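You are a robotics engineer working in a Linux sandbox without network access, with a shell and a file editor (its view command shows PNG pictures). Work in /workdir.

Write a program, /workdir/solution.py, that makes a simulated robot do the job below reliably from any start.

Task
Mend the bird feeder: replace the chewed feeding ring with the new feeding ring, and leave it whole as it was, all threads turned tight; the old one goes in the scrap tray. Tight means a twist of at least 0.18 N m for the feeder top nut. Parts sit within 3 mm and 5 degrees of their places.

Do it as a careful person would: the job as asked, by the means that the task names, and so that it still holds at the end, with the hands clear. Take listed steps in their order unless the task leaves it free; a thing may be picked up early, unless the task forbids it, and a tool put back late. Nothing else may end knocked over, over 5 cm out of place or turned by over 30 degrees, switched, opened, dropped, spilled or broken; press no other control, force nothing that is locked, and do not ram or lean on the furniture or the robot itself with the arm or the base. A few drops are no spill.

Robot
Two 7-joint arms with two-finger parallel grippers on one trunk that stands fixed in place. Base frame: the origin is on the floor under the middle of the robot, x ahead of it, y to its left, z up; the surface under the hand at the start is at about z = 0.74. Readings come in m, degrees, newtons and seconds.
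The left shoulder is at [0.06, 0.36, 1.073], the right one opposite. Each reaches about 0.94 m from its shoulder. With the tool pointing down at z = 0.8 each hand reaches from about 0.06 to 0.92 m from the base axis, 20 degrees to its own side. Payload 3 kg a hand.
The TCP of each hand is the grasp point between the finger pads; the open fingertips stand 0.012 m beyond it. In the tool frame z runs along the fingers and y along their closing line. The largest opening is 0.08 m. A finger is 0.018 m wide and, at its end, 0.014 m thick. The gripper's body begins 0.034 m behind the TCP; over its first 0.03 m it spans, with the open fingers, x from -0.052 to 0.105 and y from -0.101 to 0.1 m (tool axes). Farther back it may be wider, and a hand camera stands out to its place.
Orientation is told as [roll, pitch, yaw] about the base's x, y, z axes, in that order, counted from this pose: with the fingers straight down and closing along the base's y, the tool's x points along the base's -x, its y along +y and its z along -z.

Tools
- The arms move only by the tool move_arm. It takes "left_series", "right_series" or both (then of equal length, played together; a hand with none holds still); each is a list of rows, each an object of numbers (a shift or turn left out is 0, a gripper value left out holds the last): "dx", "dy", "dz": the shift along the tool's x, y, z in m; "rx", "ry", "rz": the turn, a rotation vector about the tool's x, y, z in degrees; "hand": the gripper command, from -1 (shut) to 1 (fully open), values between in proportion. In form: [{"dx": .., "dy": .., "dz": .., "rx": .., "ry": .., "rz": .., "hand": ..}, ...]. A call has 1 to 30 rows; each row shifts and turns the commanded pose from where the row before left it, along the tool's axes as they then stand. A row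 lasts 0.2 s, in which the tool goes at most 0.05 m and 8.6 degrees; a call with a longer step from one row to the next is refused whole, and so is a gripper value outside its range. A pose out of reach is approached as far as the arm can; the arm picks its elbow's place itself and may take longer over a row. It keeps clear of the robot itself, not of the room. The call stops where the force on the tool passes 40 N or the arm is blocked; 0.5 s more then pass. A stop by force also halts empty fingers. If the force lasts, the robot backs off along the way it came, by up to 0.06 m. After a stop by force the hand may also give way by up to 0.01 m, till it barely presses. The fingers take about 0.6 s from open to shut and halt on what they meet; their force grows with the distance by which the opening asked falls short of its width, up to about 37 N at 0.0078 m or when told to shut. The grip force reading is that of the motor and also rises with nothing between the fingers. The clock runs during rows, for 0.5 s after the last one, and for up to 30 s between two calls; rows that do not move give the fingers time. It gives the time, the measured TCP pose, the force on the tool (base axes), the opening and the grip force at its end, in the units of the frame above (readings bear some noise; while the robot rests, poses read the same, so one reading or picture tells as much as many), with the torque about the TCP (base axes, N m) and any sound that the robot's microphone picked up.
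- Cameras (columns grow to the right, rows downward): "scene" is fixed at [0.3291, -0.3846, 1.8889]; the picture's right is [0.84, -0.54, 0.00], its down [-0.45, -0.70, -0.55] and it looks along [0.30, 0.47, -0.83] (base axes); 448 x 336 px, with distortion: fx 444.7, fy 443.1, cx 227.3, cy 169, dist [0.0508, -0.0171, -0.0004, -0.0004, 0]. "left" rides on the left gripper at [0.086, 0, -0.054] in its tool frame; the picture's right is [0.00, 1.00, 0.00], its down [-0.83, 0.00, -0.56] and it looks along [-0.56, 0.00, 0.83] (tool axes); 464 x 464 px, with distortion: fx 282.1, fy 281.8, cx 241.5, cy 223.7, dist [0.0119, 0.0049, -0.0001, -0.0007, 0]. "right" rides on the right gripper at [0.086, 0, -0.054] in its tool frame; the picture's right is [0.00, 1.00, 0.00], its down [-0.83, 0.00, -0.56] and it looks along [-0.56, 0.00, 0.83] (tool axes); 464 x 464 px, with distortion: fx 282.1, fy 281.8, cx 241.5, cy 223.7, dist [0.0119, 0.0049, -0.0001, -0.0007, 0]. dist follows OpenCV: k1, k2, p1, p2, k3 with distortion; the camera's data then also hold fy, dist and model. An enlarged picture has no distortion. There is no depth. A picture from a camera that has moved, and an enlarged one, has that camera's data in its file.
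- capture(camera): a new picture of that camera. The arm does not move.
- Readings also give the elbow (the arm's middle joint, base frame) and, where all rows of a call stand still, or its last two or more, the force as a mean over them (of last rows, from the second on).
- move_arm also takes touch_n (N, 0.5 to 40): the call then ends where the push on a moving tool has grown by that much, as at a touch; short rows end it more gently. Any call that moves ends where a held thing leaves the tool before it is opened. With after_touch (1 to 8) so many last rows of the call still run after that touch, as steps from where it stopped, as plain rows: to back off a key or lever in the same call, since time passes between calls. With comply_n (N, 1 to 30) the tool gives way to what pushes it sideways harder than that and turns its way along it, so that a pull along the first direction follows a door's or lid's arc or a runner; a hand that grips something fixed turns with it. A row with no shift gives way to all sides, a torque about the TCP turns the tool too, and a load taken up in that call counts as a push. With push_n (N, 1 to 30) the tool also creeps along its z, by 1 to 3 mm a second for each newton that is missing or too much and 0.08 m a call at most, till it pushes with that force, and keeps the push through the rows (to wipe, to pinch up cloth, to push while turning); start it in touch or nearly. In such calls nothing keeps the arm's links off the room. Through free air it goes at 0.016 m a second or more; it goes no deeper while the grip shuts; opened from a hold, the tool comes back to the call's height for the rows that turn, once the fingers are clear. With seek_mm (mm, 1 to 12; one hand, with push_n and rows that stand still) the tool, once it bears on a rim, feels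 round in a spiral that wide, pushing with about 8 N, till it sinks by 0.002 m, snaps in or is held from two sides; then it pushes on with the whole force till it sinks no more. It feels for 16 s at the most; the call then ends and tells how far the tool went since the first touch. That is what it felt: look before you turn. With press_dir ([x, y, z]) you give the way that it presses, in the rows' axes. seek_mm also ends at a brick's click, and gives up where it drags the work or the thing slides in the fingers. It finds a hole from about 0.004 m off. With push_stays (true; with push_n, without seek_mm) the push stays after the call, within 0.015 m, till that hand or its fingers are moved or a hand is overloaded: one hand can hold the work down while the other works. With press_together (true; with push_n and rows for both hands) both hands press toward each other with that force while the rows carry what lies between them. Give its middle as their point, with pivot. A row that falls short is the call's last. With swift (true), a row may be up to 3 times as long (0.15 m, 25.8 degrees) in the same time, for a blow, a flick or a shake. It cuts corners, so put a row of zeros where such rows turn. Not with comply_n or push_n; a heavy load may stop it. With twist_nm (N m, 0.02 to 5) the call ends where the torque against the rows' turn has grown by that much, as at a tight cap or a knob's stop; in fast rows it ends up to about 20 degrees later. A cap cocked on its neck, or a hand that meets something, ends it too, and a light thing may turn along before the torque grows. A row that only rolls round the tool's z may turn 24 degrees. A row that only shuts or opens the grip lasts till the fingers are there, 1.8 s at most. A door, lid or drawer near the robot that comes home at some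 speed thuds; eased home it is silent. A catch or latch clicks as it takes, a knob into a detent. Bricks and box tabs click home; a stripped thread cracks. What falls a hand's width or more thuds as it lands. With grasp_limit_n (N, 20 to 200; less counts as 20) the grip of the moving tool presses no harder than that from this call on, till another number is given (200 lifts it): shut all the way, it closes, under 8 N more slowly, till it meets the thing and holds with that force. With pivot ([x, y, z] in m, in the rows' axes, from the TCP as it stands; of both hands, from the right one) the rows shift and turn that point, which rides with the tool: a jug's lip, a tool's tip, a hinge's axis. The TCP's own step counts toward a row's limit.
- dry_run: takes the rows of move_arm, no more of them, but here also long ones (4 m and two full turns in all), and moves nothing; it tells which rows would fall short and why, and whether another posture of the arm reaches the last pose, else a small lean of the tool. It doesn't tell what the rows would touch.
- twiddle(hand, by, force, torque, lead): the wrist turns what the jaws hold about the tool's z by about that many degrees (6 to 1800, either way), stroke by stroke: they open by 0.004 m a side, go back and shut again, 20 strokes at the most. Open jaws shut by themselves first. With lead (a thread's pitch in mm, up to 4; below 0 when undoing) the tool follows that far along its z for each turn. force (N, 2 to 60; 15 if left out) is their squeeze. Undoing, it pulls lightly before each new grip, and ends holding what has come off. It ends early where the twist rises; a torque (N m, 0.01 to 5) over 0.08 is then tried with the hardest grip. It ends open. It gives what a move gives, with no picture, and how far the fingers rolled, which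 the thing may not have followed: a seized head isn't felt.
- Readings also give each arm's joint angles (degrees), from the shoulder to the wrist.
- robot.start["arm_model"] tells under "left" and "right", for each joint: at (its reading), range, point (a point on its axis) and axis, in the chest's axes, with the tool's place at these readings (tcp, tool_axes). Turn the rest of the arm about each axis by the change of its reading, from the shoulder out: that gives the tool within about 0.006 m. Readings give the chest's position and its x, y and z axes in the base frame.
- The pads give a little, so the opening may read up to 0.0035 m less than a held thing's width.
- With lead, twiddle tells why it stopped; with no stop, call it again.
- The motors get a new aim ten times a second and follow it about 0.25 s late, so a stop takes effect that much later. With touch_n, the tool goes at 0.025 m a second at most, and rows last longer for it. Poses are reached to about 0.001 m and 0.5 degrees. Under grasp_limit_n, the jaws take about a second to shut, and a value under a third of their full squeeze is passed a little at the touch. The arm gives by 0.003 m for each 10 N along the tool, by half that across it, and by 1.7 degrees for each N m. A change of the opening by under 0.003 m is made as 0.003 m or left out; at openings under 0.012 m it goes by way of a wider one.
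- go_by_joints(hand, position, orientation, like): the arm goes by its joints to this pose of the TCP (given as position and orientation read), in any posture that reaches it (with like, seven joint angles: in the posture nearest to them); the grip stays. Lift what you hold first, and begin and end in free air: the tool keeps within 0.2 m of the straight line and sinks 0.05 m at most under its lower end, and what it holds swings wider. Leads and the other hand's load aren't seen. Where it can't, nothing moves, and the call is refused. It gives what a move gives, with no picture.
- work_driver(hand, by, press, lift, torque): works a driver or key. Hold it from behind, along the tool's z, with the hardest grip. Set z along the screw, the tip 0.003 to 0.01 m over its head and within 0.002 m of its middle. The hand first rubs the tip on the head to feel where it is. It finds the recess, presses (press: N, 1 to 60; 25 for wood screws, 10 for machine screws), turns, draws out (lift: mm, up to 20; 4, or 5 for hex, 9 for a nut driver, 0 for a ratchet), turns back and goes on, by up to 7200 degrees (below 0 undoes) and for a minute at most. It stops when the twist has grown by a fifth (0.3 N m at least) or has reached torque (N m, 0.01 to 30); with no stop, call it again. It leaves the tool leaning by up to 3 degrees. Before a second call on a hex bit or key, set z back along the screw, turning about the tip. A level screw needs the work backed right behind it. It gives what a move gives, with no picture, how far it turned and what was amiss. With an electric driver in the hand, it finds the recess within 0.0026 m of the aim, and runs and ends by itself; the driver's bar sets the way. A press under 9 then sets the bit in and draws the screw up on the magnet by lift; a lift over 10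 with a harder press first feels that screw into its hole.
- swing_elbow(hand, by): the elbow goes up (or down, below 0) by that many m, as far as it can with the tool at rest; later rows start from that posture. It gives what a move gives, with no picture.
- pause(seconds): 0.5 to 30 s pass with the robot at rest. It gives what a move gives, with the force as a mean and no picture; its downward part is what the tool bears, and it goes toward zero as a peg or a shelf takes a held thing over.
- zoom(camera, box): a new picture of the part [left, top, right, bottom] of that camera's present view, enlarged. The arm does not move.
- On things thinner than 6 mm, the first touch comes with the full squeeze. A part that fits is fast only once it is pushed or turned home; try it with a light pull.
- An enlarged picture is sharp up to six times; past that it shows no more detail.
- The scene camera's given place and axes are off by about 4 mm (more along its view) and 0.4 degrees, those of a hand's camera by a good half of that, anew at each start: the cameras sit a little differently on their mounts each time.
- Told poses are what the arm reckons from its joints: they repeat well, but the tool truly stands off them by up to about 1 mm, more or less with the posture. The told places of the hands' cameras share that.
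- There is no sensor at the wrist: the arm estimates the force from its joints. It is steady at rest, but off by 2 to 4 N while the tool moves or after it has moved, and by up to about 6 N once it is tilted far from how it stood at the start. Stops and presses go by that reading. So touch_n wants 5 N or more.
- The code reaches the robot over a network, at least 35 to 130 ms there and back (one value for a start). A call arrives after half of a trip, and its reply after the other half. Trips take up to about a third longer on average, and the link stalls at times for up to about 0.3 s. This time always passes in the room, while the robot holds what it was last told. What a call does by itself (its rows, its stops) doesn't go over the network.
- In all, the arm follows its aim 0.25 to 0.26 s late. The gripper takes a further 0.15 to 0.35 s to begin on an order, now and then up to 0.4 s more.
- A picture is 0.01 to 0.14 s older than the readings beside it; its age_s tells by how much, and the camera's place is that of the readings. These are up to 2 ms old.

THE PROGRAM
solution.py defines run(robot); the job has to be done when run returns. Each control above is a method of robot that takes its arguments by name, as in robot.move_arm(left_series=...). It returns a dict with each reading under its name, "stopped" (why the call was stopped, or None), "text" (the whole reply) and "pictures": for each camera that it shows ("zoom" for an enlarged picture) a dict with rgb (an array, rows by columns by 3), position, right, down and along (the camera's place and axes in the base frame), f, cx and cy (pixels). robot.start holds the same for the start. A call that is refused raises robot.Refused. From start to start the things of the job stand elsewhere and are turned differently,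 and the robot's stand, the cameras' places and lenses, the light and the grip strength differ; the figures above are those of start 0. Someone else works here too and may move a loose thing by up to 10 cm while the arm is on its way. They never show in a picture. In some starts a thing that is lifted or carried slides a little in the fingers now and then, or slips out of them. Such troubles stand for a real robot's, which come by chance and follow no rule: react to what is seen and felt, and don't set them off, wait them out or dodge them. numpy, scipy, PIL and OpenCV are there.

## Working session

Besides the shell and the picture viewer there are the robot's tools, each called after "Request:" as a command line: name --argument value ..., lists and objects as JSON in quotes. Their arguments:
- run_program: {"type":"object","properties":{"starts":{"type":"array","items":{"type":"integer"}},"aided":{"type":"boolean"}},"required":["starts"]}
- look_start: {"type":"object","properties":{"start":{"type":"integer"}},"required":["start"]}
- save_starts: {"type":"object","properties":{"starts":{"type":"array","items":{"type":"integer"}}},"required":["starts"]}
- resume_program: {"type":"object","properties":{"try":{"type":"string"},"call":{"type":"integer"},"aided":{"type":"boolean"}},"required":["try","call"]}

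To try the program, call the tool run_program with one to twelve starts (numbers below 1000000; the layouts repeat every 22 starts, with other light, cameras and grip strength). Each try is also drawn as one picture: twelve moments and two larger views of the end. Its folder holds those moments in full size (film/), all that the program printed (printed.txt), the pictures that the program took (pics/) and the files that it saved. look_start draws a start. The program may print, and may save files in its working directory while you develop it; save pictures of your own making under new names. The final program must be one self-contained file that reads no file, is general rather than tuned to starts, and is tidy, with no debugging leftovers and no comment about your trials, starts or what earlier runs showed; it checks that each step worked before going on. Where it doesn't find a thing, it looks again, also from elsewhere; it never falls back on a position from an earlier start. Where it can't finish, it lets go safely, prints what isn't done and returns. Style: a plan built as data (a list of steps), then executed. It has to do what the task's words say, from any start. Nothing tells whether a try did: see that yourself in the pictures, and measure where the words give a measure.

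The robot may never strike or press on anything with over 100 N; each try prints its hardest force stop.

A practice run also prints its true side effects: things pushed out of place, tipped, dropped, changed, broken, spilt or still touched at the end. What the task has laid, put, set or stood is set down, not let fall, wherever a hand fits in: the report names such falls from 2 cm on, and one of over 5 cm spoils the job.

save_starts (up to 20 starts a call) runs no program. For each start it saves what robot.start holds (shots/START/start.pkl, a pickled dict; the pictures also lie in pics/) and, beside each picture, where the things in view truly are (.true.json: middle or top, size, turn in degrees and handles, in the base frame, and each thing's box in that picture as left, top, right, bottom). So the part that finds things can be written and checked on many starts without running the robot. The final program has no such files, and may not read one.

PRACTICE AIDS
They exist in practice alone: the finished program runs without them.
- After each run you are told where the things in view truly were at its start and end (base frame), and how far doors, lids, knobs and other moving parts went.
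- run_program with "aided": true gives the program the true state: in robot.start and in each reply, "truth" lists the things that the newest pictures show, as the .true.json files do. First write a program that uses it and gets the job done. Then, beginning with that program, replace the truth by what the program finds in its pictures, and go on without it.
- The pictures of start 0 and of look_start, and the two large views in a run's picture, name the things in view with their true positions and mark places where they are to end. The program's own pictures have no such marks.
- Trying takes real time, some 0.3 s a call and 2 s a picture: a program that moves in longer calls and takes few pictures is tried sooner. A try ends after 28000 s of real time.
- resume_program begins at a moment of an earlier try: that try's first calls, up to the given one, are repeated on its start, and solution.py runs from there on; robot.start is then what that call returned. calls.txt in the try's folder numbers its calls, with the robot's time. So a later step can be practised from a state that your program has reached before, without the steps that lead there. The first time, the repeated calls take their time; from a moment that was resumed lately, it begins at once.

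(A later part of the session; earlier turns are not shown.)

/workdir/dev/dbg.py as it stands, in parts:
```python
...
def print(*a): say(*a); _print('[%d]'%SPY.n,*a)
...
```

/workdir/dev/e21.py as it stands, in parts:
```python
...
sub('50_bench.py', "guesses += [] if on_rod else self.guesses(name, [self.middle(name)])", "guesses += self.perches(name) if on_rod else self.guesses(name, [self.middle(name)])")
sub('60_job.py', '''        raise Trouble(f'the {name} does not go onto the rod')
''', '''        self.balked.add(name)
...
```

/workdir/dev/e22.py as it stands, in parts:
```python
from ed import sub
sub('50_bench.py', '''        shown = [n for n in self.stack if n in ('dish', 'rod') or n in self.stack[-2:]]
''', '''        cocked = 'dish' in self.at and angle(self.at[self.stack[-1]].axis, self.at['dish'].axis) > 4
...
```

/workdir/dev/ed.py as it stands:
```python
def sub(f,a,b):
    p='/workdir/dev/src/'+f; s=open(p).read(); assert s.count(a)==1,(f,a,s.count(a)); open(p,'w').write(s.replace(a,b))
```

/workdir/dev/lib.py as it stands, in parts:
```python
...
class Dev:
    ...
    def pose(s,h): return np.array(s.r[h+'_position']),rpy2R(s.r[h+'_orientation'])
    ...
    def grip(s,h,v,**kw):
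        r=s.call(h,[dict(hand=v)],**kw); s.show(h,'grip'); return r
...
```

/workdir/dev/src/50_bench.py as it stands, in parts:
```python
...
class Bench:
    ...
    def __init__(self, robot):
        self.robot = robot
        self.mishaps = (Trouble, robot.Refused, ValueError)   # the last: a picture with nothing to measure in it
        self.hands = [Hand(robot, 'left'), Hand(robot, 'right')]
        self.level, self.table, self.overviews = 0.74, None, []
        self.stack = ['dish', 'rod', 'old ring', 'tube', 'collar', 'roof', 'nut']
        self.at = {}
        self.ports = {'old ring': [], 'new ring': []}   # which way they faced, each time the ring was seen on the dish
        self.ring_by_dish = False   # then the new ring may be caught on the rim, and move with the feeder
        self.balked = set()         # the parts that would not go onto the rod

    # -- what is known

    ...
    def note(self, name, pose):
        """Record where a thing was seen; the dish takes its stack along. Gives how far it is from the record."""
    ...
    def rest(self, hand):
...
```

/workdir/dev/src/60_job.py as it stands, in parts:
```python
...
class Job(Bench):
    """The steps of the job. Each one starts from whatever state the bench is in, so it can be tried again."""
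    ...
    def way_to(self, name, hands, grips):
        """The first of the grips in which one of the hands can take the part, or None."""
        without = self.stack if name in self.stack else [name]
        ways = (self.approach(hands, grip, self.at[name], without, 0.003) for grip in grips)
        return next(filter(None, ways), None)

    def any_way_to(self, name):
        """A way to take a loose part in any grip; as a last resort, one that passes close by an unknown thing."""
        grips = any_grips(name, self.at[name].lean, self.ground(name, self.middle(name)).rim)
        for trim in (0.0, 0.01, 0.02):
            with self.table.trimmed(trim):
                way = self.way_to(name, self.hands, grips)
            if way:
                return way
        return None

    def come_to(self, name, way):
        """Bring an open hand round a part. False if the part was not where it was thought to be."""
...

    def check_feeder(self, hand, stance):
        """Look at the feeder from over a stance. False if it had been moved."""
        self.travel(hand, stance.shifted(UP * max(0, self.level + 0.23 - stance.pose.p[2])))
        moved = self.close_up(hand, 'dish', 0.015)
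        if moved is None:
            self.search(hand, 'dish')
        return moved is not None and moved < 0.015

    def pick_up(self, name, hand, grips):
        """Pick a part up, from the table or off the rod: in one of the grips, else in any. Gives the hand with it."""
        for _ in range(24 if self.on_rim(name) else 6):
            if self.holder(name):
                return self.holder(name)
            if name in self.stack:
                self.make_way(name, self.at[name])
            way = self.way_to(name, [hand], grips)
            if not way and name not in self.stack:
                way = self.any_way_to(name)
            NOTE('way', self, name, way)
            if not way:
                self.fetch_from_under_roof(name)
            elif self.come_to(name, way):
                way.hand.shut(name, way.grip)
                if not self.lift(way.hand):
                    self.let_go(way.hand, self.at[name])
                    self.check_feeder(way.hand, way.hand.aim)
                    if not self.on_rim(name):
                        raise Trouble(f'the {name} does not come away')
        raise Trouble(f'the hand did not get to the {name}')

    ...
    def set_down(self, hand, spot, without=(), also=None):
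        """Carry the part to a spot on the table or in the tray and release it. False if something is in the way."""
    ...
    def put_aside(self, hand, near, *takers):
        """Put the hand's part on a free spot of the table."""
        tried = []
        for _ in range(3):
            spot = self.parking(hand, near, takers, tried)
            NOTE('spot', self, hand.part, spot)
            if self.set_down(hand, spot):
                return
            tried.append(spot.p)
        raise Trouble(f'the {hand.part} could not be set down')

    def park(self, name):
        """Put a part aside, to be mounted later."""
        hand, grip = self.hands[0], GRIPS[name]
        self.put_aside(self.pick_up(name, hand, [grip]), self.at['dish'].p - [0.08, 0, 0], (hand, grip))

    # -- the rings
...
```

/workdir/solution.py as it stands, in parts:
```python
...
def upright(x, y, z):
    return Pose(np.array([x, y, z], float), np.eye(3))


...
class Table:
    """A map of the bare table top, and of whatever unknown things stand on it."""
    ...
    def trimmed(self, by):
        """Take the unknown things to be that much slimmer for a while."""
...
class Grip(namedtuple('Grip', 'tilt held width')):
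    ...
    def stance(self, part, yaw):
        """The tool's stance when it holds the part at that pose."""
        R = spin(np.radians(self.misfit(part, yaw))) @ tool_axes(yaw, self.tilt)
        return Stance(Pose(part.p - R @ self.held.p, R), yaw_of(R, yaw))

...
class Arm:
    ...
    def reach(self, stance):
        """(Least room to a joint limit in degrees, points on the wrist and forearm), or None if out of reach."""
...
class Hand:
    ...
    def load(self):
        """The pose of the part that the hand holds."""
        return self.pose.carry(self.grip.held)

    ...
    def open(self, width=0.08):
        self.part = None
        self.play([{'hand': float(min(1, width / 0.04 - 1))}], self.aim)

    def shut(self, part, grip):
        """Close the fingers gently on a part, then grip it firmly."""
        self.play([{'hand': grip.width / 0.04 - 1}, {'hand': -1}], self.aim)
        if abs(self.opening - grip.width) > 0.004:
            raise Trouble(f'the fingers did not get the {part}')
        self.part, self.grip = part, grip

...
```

Request:
run_program --starts '[178,179,180,181,182,183,184,185,186,187,188,189]'

```text
start 178: the program ran to its end; ended at 779 s after 435 calls; force stops 0; side effects: none; picture: runs/066_start178/film.png
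truly, at the start (base frame, m): bird feeder dish middle [0.579, 0.235, 0.821], turned -134.0 degrees; new feeding ring middle [0.594, 0.347, 0.758], turned -106.0 degrees; seed tube middle [0.579, 0.235, 0.816], turned -134.0 degrees; feeder roof middle [0.579, 0.235, 0.868], turned -134.0 degrees; feeder top nut middle [0.579, 0.235, 0.902], turned -134.0 degrees; chewed feeding ring middle [0.579, 0.235, 0.766], turned -134.0 degrees; feeder scrap top [0.65, -0.08, 0.744], turned -90.0 degrees; scrap tray middle [0.65, -0.08, 0.755], turned -90.0 degrees
truly, at the end (base frame, m): bird feeder dish middle [0.581, 0.229, 0.821], turned -135.0 degrees; new feeding ring middle [0.581, 0.23, 0.766], turned -43.0 degrees; seed tube middle [0.581, 0.23, 0.816], turned -132.0 degrees; feeder roof middle [0.581, 0.229, 0.868], turned -136.0 degrees; feeder top nut middle [0.581, 0.229, 0.902], turned -16.0 degrees; chewed feeding ring middle [0.65, -0.078, 0.762], turned -149.0 degrees; feeder scrap top [0.65, -0.08, 0.744], turned -90.0 degrees; rack end middle [0.454, -0.8, 0.8], turned -90.0 degrees
Trouble: the tube slipped out of the fingers.
Trouble: the old ring slipped out of the fingers.
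The feeder is mended and the chewed ring is in the scrap tray.

start 179: the program ran to its end; ended at 673 s after 385 calls; force stops 0; side effects: none; picture: runs/066_start179/film.png
truly, at the start (base frame, m): bird feeder dish middle [0.605, 0.082, 0.821], turned -135.0 degrees; new feeding ring middle [0.796, 0.336, 0.758], turned -100.0 degrees; feeder roof middle [0.605, 0.082, 0.868], turned -135.0 degrees; feeder top nut middle [0.605, 0.082, 0.902], turned -135.0 degrees; chewed feeding ring middle [0.605, 0.082, 0.766], turned -135.0 degrees; feeder scrap top [0.7, -0.23, 0.744], turned -90.0 degrees; scrap tray middle [0.7, -0.23, 0.755], turned -90.0 degrees
truly, at the end (base frame, m): bird feeder dish middle [0.606, 0.081, 0.821], turned -135.0 degrees; new feeding ring middle [0.605, 0.081, 0.766], turned -132.0 degrees; seed tube middle [0.605, 0.081, 0.816], turned -128.0 degrees; tube collar middle [0.606, 0.08, 0.859], turned -134.0 degrees; feeder roof middle [0.606, 0.08, 0.868], turned -135.0 degrees; feeder top nut middle [0.606, 0.081, 0.902], turned -96.0 degrees; chewed feeding ring middle [0.701, -0.231, 0.762], turned -153.0 degrees; feeder scrap top [0.7, -0.23, 0.744], turned -90.0 degrees
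Trouble: the tube slipped out of the fingers.
The feeder is mended and the chewed ring is in the scrap tray.

start 180: the program ran to its end; ended at 806 s after 455 calls; force stops 0; side effects: none; picture: runs/066_start180/film.png
truly, at the start (base frame, m): bird feeder dish middle [0.62, 0.288, 0.821], turned -168.0 degrees; new feeding ring middle [0.645, 0.223, 0.77], turned -121.0 degrees; seed tube middle [0.62, 0.288, 0.816], turned -168.0 degrees; feeder roof middle [0.62, 0.288, 0.868], turned -168.0 degrees; feeder top nut middle [0.62, 0.288, 0.902], turned -168.0 degrees; chewed feeding ring middle [0.62, 0.288, 0.766], turned -168.0 degrees; feeder scrap top [0.65, -0.33, 0.744], turned -90.0 degrees
truly, at the end (base frame, m): bird feeder dish middle [0.623, 0.278, 0.821], turned -165.0 degrees; new feeding ring middle [0.623, 0.278, 0.766], turned -74.0 degrees; seed tube middle [0.623, 0.278, 0.816], turned 16.0 degrees; tube collar middle [0.623, 0.278, 0.859], turned 123.0 degrees; feeder roof middle [0.623, 0.278, 0.868], turned -166.0 degrees; feeder top nut middle [0.623, 0.278, 0.902], turned 21.0 degrees; chewed feeding ring middle [0.65, -0.328, 0.762], turned -152.0 degrees; feeder scrap top [0.65, -0.33, 0.744], turned -90.0 degrees
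Trouble: the tube slipped out of the fingers.
The feeder is mended and the chewed ring is in the scrap tray.

start 181: the program ran to its end; ended at 889 s after 454 calls; force stops 0; side effects: none; picture: runs/066_start181/film.png
truly, at the start (base frame, m): bird feeder dish middle [0.591, 0.268, 0.823], turned -111.0 degrees; new feeding ring middle [0.586, 0.361, 0.766], turned -100.0 degrees; seed tube middle [0.591, 0.269, 0.818], turned -110.0 degrees; feeder roof middle [0.591, 0.268, 0.87], turned -110.0 degrees; feeder top nut middle [0.591, 0.266, 0.904], turned -111.0 degrees; chewed feeding ring middle [0.59, 0.27, 0.768], turned -110.0 degrees; feeder scrap top [0.65, -0.18, 0.744], turned -90.0 degrees; scrap tray middle [0.65, -0.18, 0.755], turned -90.0 degrees
truly, at the end (base frame, m): bird feeder dish middle [0.604, 0.273, 0.821], turned -113.0 degrees; new feeding ring middle [0.604, 0.273, 0.766], turned -133.0 degrees; seed tube middle [0.604, 0.273, 0.816], turned -133.0 degrees; tube collar middle [0.604, 0.273, 0.859], turned -112.0 degrees; feeder roof middle [0.605, 0.274, 0.868], turned -98.0 degrees; feeder top nut middle [0.604, 0.273, 0.902], turned 131.0 degrees; chewed feeding ring middle [0.631, -0.179, 0.762], turned -163.0 degrees; feeder scrap top [0.65, -0.18, 0.744], turned -90.0 degrees
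The feeder is mended and the chewed ring is in the scrap tray.

start 182: the program ran to its end; ended at 673 s after 385 calls; force stops 0; side effects: none; picture: runs/066_start182/film.png
truly, at the start (base frame, m): bird feeder dish middle [0.483, -0.02, 0.821], turned -128.0 degrees; new feeding ring middle [0.587, 0.307, 0.758], turned -93.0 degrees; seed tube middle [0.483, -0.02, 0.816], turned -128.0 degrees; feeder roof middle [0.483, -0.02, 0.868], turned -128.0 degrees; feeder top nut middle [0.483, -0.02, 0.902], turned -128.0 degrees; chewed feeding ring middle [0.483, -0.02, 0.766], turned -128.0 degrees; feeder scrap top [0.6, -0.23, 0.744], turned -90.0 degrees; scrap tray middle [0.6, -0.23, 0.755], turned -90.0 degrees
truly, at the end (base frame, m): bird feeder dish middle [0.482, -0.022, 0.821], turned -127.0 degrees; new feeding ring middle [0.482, -0.021, 0.766], turned -127.0 degrees; feeder roof middle [0.482, -0.022, 0.868], turned 69.0 degrees; feeder top nut middle [0.482, -0.022, 0.902], turned 24.0 degrees; chewed feeding ring middle [0.599, -0.228, 0.762], turned -126.0 degrees; feeder scrap top [0.6, -0.23, 0.744], turned -90.0 degrees
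The feeder is mended and the chewed ring is in the scrap tray.

start 183: the program ran to its end; ended at 699 s after 410 calls; force stops 0; side effects: none; picture: runs/066_start183/film.png
truly, at the start (base frame, m): bird feeder dish middle [0.642, 0.253, 0.821], turned -71.0 degrees; new feeding ring middle [0.579, 0.42, 0.758], turned -74.0 degrees; seed tube middle [0.642, 0.253, 0.816], turned -71.0 degrees; feeder roof middle [0.643, 0.253, 0.868], turned -71.0 degrees; feeder top nut middle [0.642, 0.253, 0.902], turned -71.0 degrees; chewed feeding ring middle [0.642, 0.253, 0.766], turned -71.0 degrees; feeder scrap top [0.75, -0.13, 0.744], turned -90.0 degrees
truly, at the end (base frame, m): bird feeder dish middle [0.632, 0.253, 0.821], turned -72.0 degrees; new feeding ring middle [0.633, 0.253, 0.766], turned -72.0 degrees; seed tube middle [0.633, 0.254, 0.816], turned -72.0 degrees; feeder roof middle [0.633, 0.254, 0.868], turned -72.0 degrees; feeder top nut middle [0.632, 0.253, 0.902], turned -19.0 degrees; chewed feeding ring middle [0.749, -0.129, 0.762], turned -52.0 degrees; feeder scrap top [0.75, -0.13, 0.744], turned -90.0 degrees
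Trouble: the left arm was stopped: stopped in row 1 (left hand): the arm was blocked (hand on something outside); the commanded pose is now the measured one.
Trouble: the left arm does not reach.
The feeder is mended and the chewed ring is in the scrap tray.

start 184: the program ran to its end; ended at 560 s after 273 calls; force stops 0; side effects: feeder ring old is still touched; picture: runs/066_start184/film.png
truly, at the start (base frame, m): bird feeder dish middle [0.682, 0.072, 0.821], turned -121.0 degrees; new feeding ring middle [0.73, 0.269, 0.758], turned -106.0 degrees; seed tube middle [0.682, 0.072, 0.816], turned -121.0 degrees; feeder roof middle [0.682, 0.072, 0.868], turned -121.0 degrees; feeder top nut middle [0.682, 0.072, 0.902], turned -121.0 degrees; chewed feeding ring middle [0.682, 0.072, 0.766], turned -121.0 degrees; feeder scrap top [0.7, -0.18, 0.744], turned -90.0 degrees; scrap tray middle [0.7, -0.18, 0.755], turned -90.0 degrees
truly, at the end (base frame, m): bird feeder dish middle [0.682, 0.07, 0.821], turned -121.0 degrees; new feeding ring middle [0.73, 0.269, 0.758], turned -106.0 degrees; seed tube middle [0.546, 0.218, 0.783], turned -129.0 degrees; tube collar middle [0.601, -0.049, 0.749], turned -106.0 degrees; feeder roof middle [0.517, 0.13, 0.762], turned -119.0 degrees; feeder top nut middle [0.62, 0.21, 0.752], turned -51.0 degrees; chewed feeding ring middle [0.361, 0.459, 1.049], turned -111.0 degrees; feeder scrap top [0.7, -0.18, 0.744], turned -90.0 degrees
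Trouble: the left arm does not reach.
Trouble: the left arm does not reach.
Trouble: the left arm does not reach.
Trouble: the left arm does not reach.
Trouble: the left arm does not reach.
Trouble: the left arm does not reach.
Trouble: the left arm does not reach.
Trouble: the left arm does not reach.
Not done: take the chewed ring off; put the new ring on; put the tube on; put the collar on; put the roof on; screw the nut on tight; put the chewed ring in the scrap tray; check the feeder.

start 185: the simulator could not run this start; take another

start 186: the program ran to its end; ended at 641 s after 362 calls; force stops 0; side effects: none; picture: runs/066_start186/film.png
truly, at the start (base frame, m): bird feeder dish middle [0.663, 0.045, 0.821], turned -137.0 degrees; new feeding ring middle [0.721, 0.284, 0.758], turned -94.0 degrees; seed tube middle [0.663, 0.045, 0.816], turned -137.0 degrees; feeder roof middle [0.663, 0.045, 0.868], turned -137.0 degrees; feeder top nut middle [0.663, 0.045, 0.902], turned -137.0 degrees; chewed feeding ring middle [0.663, 0.045, 0.766], turned -137.0 degrees; feeder scrap top [0.7, -0.28, 0.744], turned -90.0 degrees; scrap tray middle [0.7, -0.28, 0.755], turned -90.0 degrees
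truly, at the end (base frame, m): bird feeder dish middle [0.662, 0.038, 0.821], turned -138.0 degrees; new feeding ring middle [0.662, 0.038, 0.766], turned -138.0 degrees; seed tube middle [0.662, 0.038, 0.816], turned -138.0 degrees; feeder roof middle [0.663, 0.038, 0.868], turned -137.0 degrees; feeder top nut middle [0.662, 0.038, 0.902], turned -90.0 degrees; chewed feeding ring middle [0.699, -0.281, 0.762], turned -126.0 degrees; feeder scrap top [0.7, -0.28, 0.744], turned -90.0 degrees
The feeder is mended and the chewed ring is in the scrap tray.

start 187: the program ran to its end; ended at 623 s after 360 calls; force stops 0; side effects: none; picture: runs/066_start187/film.png
truly, at the start (base frame, m): bird feeder dish middle [0.594, 0.129, 0.821], turned -106.0 degrees; new feeding ring middle [0.691, 0.298, 0.758], turned -91.0 degrees; seed tube middle [0.594, 0.129, 0.816], turned -106.0 degrees; feeder roof middle [0.594, 0.129, 0.868], turned -106.0 degrees; feeder top nut middle [0.594, 0.129, 0.902], turned -106.0 degrees; chewed feeding ring middle [0.594, 0.129, 0.766], turned -106.0 degrees; feeder scrap top [0.7, -0.23, 0.744], turned -90.0 degrees; scrap tray middle [0.7, -0.23, 0.755], turned -90.0 degrees; bird feeder leaflet middle [0.867, 0.183, 0.873], turned -98.0 degrees
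truly, at the end (base frame, m): bird feeder dish middle [0.594, 0.13, 0.821], turned -105.0 degrees; new feeding ring middle [0.594, 0.13, 0.766], turned -102.0 degrees; feeder roof middle [0.594, 0.131, 0.868], turned -90.0 degrees; feeder top nut middle [0.594, 0.13, 0.902], turned -94.0 degrees; chewed feeding ring middle [0.7, -0.23, 0.762], turned -105.0 degrees; feeder scrap top [0.7, -0.23, 0.744], turned -90.0 degrees
The feeder is mended and the chewed ring is in the scrap tray.

start 188: the program ran to its end; ended at 645 s after 359 calls; force stops 0; side effects: none; picture: runs/066_start188/film.png
truly, at the start (base frame, m): bird feeder dish middle [0.723, -0.044, 0.821], turned -114.0 degrees; new feeding ring middle [0.774, 0.275, 0.758], turned -87.0 degrees; seed tube middle [0.723, -0.044, 0.816], turned -114.0 degrees; feeder roof middle [0.723, -0.044, 0.868], turned -114.0 degrees; feeder top nut middle [0.723, -0.044, 0.902], turned -114.0 degrees; chewed feeding ring middle [0.723, -0.044, 0.766], turned -114.0 degrees; feeder scrap top [0.75, -0.28, 0.744], turned -90.0 degrees; scrap tray middle [0.75, -0.28, 0.755], turned -90.0 degrees; bird feeder leaflet middle [1.01, 0.07, 0.873], turned -104.0 degrees
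truly, at the end (base frame, m): bird feeder dish middle [0.726, -0.044, 0.821], turned -114.0 degrees; new feeding ring middle [0.726, -0.045, 0.766], turned -114.0 degrees; seed tube middle [0.726, -0.045, 0.816], turned -116.0 degrees; feeder roof middle [0.727, -0.045, 0.868], turned -54.0 degrees; feeder top nut middle [0.726, -0.044, 0.902], turned 3.0 degrees; chewed feeding ring middle [0.733, -0.279, 0.762], turned -93.0 degrees; feeder scrap top [0.75, -0.28, 0.744], turned -90.0 degrees
The feeder is mended and the chewed ring is in the scrap tray.

start 189: the program ran to its end; ended at 477 s after 290 calls; force stops 0; side effects: none; picture: runs/066_start189/film.png
truly, at the start (base frame, m): bird feeder dish middle [0.533, 0.207, 0.821], turned -175.0 degrees; new feeding ring middle [0.671, 0.237, 0.758], turned -116.0 degrees; seed tube middle [0.533, 0.207, 0.816], turned -175.0 degrees; feeder roof middle [0.533, 0.207, 0.868], turned -175.0 degrees; feeder top nut middle [0.533, 0.207, 0.902], turned -175.0 degrees; chewed feeding ring middle [0.533, 0.207, 0.766], turned -175.0 degrees; feeder scrap top [0.6, -0.23, 0.744], turned -90.0 degrees; scrap tray middle [0.6, -0.23, 0.755], turned -90.0 degrees
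truly, at the end (base frame, m): bird feeder dish middle [0.534, 0.207, 0.821], turned -175.0 degrees; new feeding ring middle [0.535, 0.206, 0.766], turned -79.0 degrees; seed tube middle [0.534, 0.207, 0.816], turned -176.0 degrees; tube collar middle [0.534, 0.207, 0.859], turned -175.0 degrees; feeder roof middle [0.383, 0.354, 0.762], turned -177.0 degrees; feeder top nut middle [0.541, 0.051, 0.752], turned 23.0 degrees; chewed feeding ring middle [0.661, 0.049, 0.758], turned 165.0 degrees; feeder scrap top [0.6, -0.23, 0.744], turned -90.0 degrees
Trouble: the right arm does not reach.
Trouble: the right arm does not reach.
Trouble: the right arm does not reach.
Trouble: the right arm does not reach.
Trouble: the right arm does not reach.
Trouble: the right arm does not reach.
Trouble: the right arm does not reach.
Trouble: the right arm does not reach.
Not done: put the roof on; screw the nut on tight; put the chewed ring in the scrap tray; check the feeder.
```

```bash
cd /workdir/runs; ls 066_start184 066_start189; wc -l 066_start18[349]/calls.txt; tail -75 066_start184/calls.txt | cut -c1-330
```

```text
066_start184:
calls.txt
film
film.png
pics
printed.txt
solution.py

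066_start189:
calls.txt
film
film.png
pics
printed.txt
solution.py
  410 066_start183/calls.txt
  273 066_start184/calls.txt
  290 066_start189/calls.txt
  973 total
199 390.1 s zoom
200 399.9 s move_arm
201 400.0 s capture
202 403.8 s move_arm
203 403.9 s capture
204 407.6 s move_arm
205 407.6 s capture
206 413.5 s move_arm
207 413.6 s zoom
208 416.8 s move_arm
209 416.9 s zoom
210 420.1 s move_arm
211 420.2 s zoom
212 423.6 s move_arm
213 423.7 s zoom
214 431.9 s move_arm
215 435.9 s move_arm
216 436.0 s zoom
217 439.2 s move_arm
218 439.3 s zoom
219 442.3 s move_arm
220 442.4 s zoom
221 445.8 s move_arm
222 445.9 s zoom
223 454.2 s move_arm
224 457.8 s move_arm
225 457.8 s zoom
226 460.7 s move_arm
227 460.8 s zoom
228 465.3 s move_arm
229 465.4 s zoom
230 468.8 s move_arm
231 468.9 s zoom
232 477.1 s move_arm
233 482.2 s move_arm
234 482.3 s zoom
235 485.9 s move_arm
236 486.0 s zoom
237 489.7 s move_arm
238 489.8 s zoom
239 493.9 s move_arm
240 494.0 s zoom
241 502.3 s move_arm
242 505.8 s move_arm
243 505.9 s zoom
244 509.1 s move_arm
245 509.2 s zoom
246 512.4 s move_arm
247 512.5 s zoom
248 516.0 s move_arm
249 516.1 s zoom
250 522.3 s move_arm
251 522.4 s zoom
252 524.3 s move_arm
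253 524.4 s zoom
254 526.7 s move_arm
255 528.9 s move_arm
256 530.5 s move_arm
257 532.1 s move_arm
258 535.7 s move_arm
259 535.8 s zoom
260 540.1 s move_arm
261 541.4 s move_arm
262 542.5 s move_arm
263 543.9 s move_arm
264 544.0 s zoom
265 545.5 s move_arm
266 546.8 s move_arm
267 548.1 s move_arm
268 549.4 s move_arm
269 550.4 s move_arm
270 551.5 s move_arm
271 553.9 s move_arm
272 555.1 s move_arm
273 560.2 s move_arm
```

View /workdir/runs/066_start184/film.png

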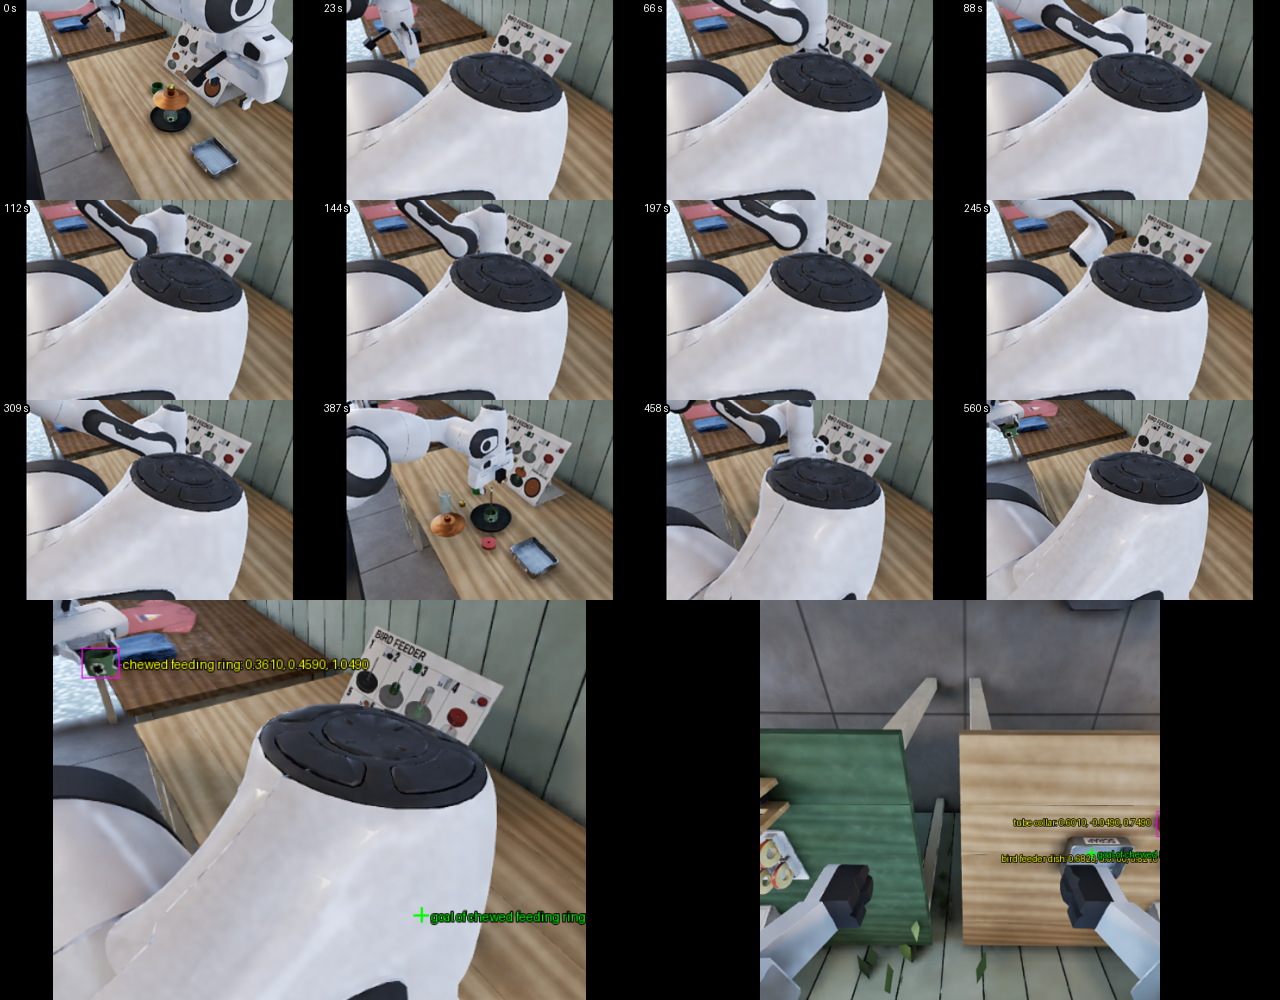

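View /workdir/runs/066_start189/film.png

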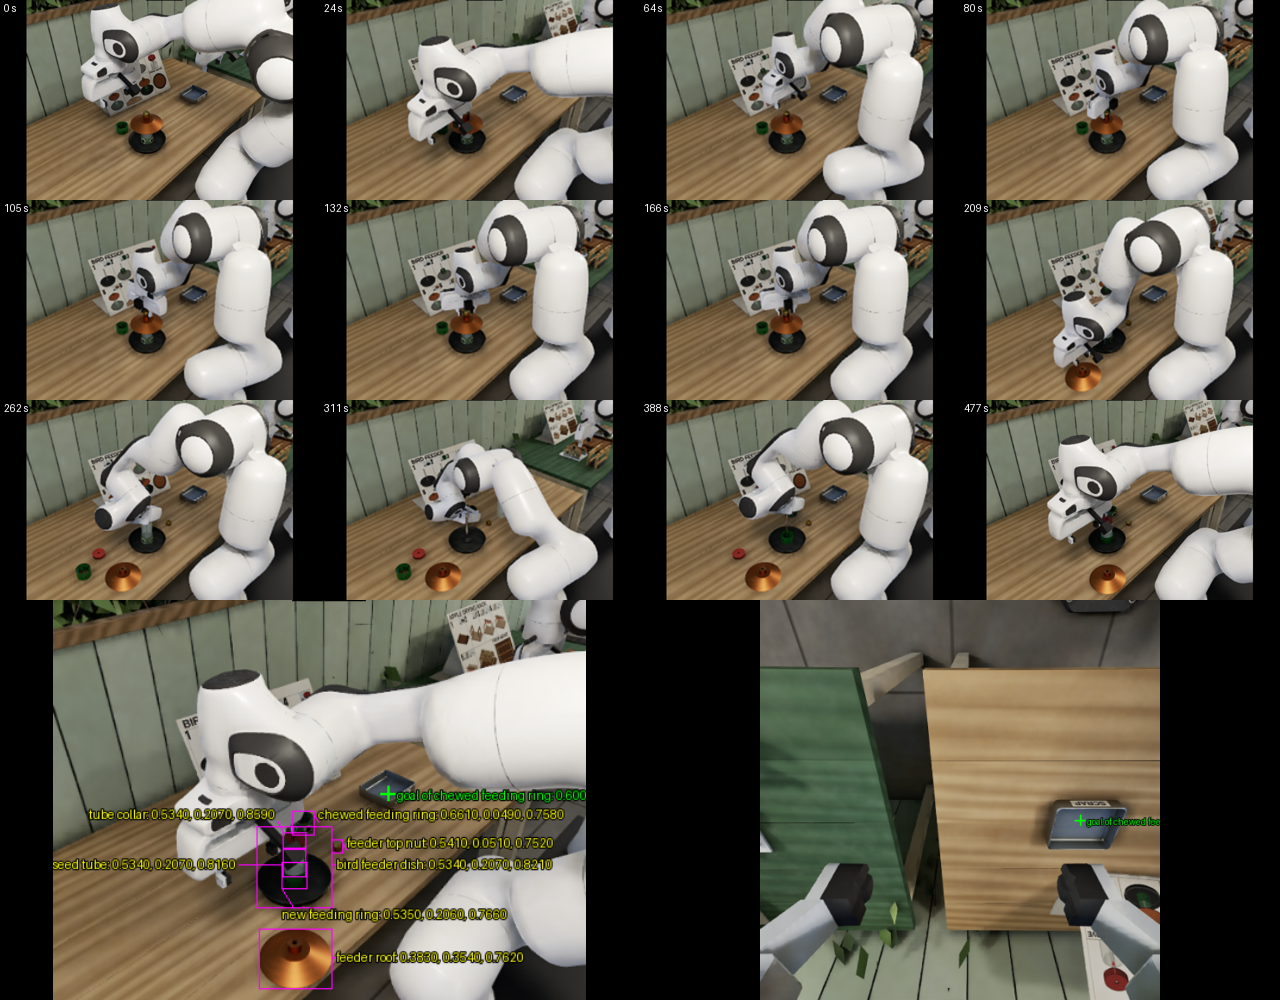

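```bash
cd /workdir/dev; cp -r src src_v7; python - <<'E'
from ed import sub
sub('60_job.py', """            if self.set_down(hand, spot):
                return
            tried.append(spot.p)
""", """            try:
                if self.set_down(hand, spot):
                    return
            except OutOfReach:
                if not hand.part:
                    raise
                self.rest(hand)
                near = (near + hand.pose.p) / 2
            tried.append(spot.p)
""")
sub('60_job.py', """        for trim in (0.0, 0.01, 0.02):
            with self.table.trimmed(trim):
                way = self.way_to(name, self.hands, grips)
            if way:
                return way
""", """        hands = [hand for hand in self.hands if (hand, name) not in self.strained]
        for choice, trim in itertools.product((hands, self.hands), (0.0, 0.01, 0.02)):
            with self.table.trimmed(trim):
                way = self.way_to(name, choice, grips)
            if way:
                return way
""")
sub('60_job.py', """            elif self.come_to(name, way):
                way.hand.shut(name, way.grip)
""", """            elif self.reach_for(name, way):
                way.hand.shut(name, way.grip)
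""")
sub('60_job.py', """    def check_feeder(self, hand, stance):
""", """    def reach_for(self, name, way):
        \"\"\"Come to a part. If the arm falls short, the other hand is preferred for that part from then on.\"\"\"
        try:
            return self.come_to(name, way)
        except OutOfReach:
            self.strained.add((way.hand, name))
            raise

    def check_feeder(self, hand, stance):
""")
sub('50_bench.py', """        self.balked = set()         # the parts that would not go onto the rod
""", """        self.balked = set()         # the parts that would not go onto the rod
        self.strained = set()       # (hand, part) where the arm fell short of the part
""")
E
./build.sh final; diff final_066.py ../solution.py | grep -c '^[<>]'; awk 'length>120' ../solution.py
stat -c '%y %n' /workdir/runs/066_start*/calls.txt | cut -c12-19,36-
cd /workdir; timeout 25 python - <<'E'
import pickle,glob,types,numpy as np, solution as S
st=pickle.load(open(sorted(glob.glob('shots/*/start.pkl'))[0],'rb'))
r=types.SimpleNamespace(start=st,Refused=KeyError)
j=S.Job(r); j.table=S.Table.__new__(S.Table); t=j.table; t.level=.74; t.to_unknown=np.ones(t.CELLS)
j.stack=['dish','rod','new ring','tube','collar']; j.note('dish',S.upright(.534,.207,.74)); j.at['roof']=S.upright(.383,.354,.74)
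for k in range(2):
    w=j.any_way_to('roof'); print(w and (w.hand.name,w.grip.tilt,w.stance.yaw,w.hand.arm.reach(w.stance)[0]))
    j.strained.add((j.hands[1],'roof'))
E
```

```text
26
00:00:00 /workdir/runs/066_start178/calls.txt
00:00:00 /workdir/runs/066_start179/calls.txt
00:00:00 /workdir/runs/066_start180/calls.txt
00:00:00 /workdir/runs/066_start181/calls.txt
00:00:00 /workdir/runs/066_start182/calls.txt
00:00:00 /workdir/runs/066_start183/calls.txt
00:00:00 /workdir/runs/066_start184/calls.txt
00:00:00 /workdir/runs/066_start186/calls.txt
00:00:00 /workdir/runs/066_start187/calls.txt
00:00:00 /workdir/runs/066_start188/calls.txt
00:00:00 /workdir/runs/066_start189/calls.txt
('right', 0, np.float64(0.0), np.float64(30.623779772482152))
('left', -25, np.float64(-60.0), np.float64(13.4745168456974))
```

Request:
run_program --starts '[190,191,192,193]'

```text
start 190: the program ran to its end; ended at 664 s after 391 calls; force stops 1, the hardest at 49 N; side effects: none; picture: runs/067_start190/film.png
truly, at the start (base frame, m): bird feeder dish middle [0.643, 0.38, 0.822], turned -79.0 degrees; new feeding ring middle [0.634, 0.473, 0.766], turned -70.0 degrees; seed tube middle [0.643, 0.38, 0.818], turned -79.0 degrees; feeder roof middle [0.643, 0.378, 0.87], turned -77.0 degrees; feeder top nut middle [0.643, 0.378, 0.904], turned -79.0 degrees; chewed feeding ring middle [0.643, 0.381, 0.768], turned -79.0 degrees; feeder scrap top [0.65, -0.08, 0.744], turned -90.0 degrees
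truly, at the end (base frame, m): bird feeder dish middle [0.599, 0.361, 0.821], turned -27.0 degrees; new feeding ring middle [0.6, 0.36, 0.766], turned -116.0 degrees; seed tube middle [0.599, 0.359, 0.816], turned -29.0 degrees; tube collar middle [0.599, 0.36, 0.859], turned -10.0 degrees; feeder roof middle [0.599, 0.36, 0.868], turned -27.0 degrees; feeder top nut middle [0.599, 0.361, 0.902], turned 87.0 degrees; chewed feeding ring middle [0.648, -0.078, 0.762], turned -17.0 degrees; feeder scrap top [0.65, -0.08, 0.744], turned -90.0 degrees; rack end middle [0.454, -0.8, 0.8], turned -90.0 degrees
Trouble: the left arm was stopped: stopped in row 2 (left hand): the force on the tool passed its limit at 49 N (the readings are from after the stop); the commanded pose is now the measured one.
The feeder is mended and the chewed ring is in the scrap tray.

start 191: the program ran to its end; ended at 673 s after 381 calls; force stops 0; side effects: none; picture: runs/067_start191/film.png
truly, at the start (base frame, m): bird feeder dish middle [0.71, 0.142, 0.821], turned -109.0 degrees; new feeding ring middle [0.784, 0.298, 0.758], turned -117.0 degrees; seed tube middle [0.71, 0.142, 0.816], turned -109.0 degrees; feeder roof middle [0.71, 0.142, 0.868], turned -109.0 degrees; feeder top nut middle [0.71, 0.142, 0.902], turned -109.0 degrees; chewed feeding ring middle [0.71, 0.142, 0.766], turned -109.0 degrees; feeder scrap top [0.75, -0.23, 0.744], turned -90.0 degrees; scrap tray middle [0.75, -0.23, 0.755], turned -90.0 degrees
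truly, at the end (base frame, m): bird feeder dish middle [0.71, 0.139, 0.821], turned -108.0 degrees; new feeding ring middle [0.711, 0.138, 0.766], turned -108.0 degrees; seed tube middle [0.71, 0.139, 0.816], turned -107.0 degrees; feeder roof middle [0.71, 0.139, 0.868], turned -108.0 degrees; feeder top nut middle [0.71, 0.139, 0.902], turned -42.0 degrees; chewed feeding ring middle [0.75, -0.229, 0.762], turned -97.0 degrees; feeder scrap top [0.75, -0.23, 0.744], turned -90.0 degrees
The feeder is mended and the chewed ring is in the scrap tray.

start 192: the program ran to its end; ended at 637 s after 378 calls; force stops 0; side effects: none; picture: runs/067_start192/film.png
truly, at the start (base frame, m): bird feeder dish middle [0.739, 0.073, 0.821], turned -99.0 degrees; new feeding ring middle [0.794, 0.398, 0.758], turned -99.0 degrees; seed tube middle [0.739, 0.073, 0.816], turned -99.0 degrees; feeder roof middle [0.739, 0.073, 0.868], turned -99.0 degrees; feeder top nut middle [0.739, 0.073, 0.902], turned -99.0 degrees; chewed feeding ring middle [0.739, 0.073, 0.766], turned -99.0 degrees; feeder scrap top [0.75, -0.13, 0.744], turned -90.0 degrees; scrap tray middle [0.75, -0.13, 0.755], turned -90.0 degrees
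truly, at the end (base frame, m): bird feeder dish middle [0.745, 0.07, 0.821], turned -100.0 degrees; new feeding ring middle [0.746, 0.07, 0.766], turned -102.0 degrees; seed tube middle [0.746, 0.071, 0.816], turned -102.0 degrees; feeder roof middle [0.746, 0.071, 0.868], turned -61.0 degrees; feeder top nut middle [0.745, 0.07, 0.902], turned 10.0 degrees; chewed feeding ring middle [0.749, -0.129, 0.762], turned -109.0 degrees; feeder scrap top [0.75, -0.13, 0.744], turned -90.0 degrees
The feeder is mended and the chewed ring is in the scrap tray.

start 193: the program ran to its end; ended at 622 s after 370 calls; force stops 0; side effects: none; picture: runs/067_start193/film.png
truly, at the start (base frame, m): bird feeder dish middle [0.524, 0.045, 0.821], turned -124.0 degrees; new feeding ring middle [0.653, 0.344, 0.758], turned -99.0 degrees; seed tube middle [0.524, 0.045, 0.816], turned -124.0 degrees; feeder roof middle [0.524, 0.045, 0.868], turned -124.0 degrees; feeder top nut middle [0.524, 0.045, 0.902], turned -124.0 degrees; chewed feeding ring middle [0.524, 0.045, 0.766], turned -124.0 degrees; feeder scrap top [0.65, -0.23, 0.744], turned -90.0 degrees; scrap tray middle [0.65, -0.23, 0.755], turned -90.0 degrees; bird feeder leaflet middle [0.891, 0.173, 0.873], turned -82.0 degrees
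truly, at the end (base frame, m): bird feeder dish middle [0.519, 0.043, 0.821], turned -123.0 degrees; new feeding ring middle [0.519, 0.042, 0.766], turned -125.0 degrees; seed tube middle [0.518, 0.042, 0.816], turned -94.0 degrees; feeder roof middle [0.519, 0.042, 0.868], turned -125.0 degrees; feeder top nut middle [0.519, 0.043, 0.902], turned 159.0 degrees; chewed feeding ring middle [0.649, -0.231, 0.762], turned -108.0 degrees; feeder scrap top [0.65, -0.23, 0.744], turned -90.0 degrees
The feeder is mended and the chewed ring is in the scrap tray.
```

```bash
cp /workdir/solution.py /workdir/dev/final_067.py
```

```text
(no output)
```

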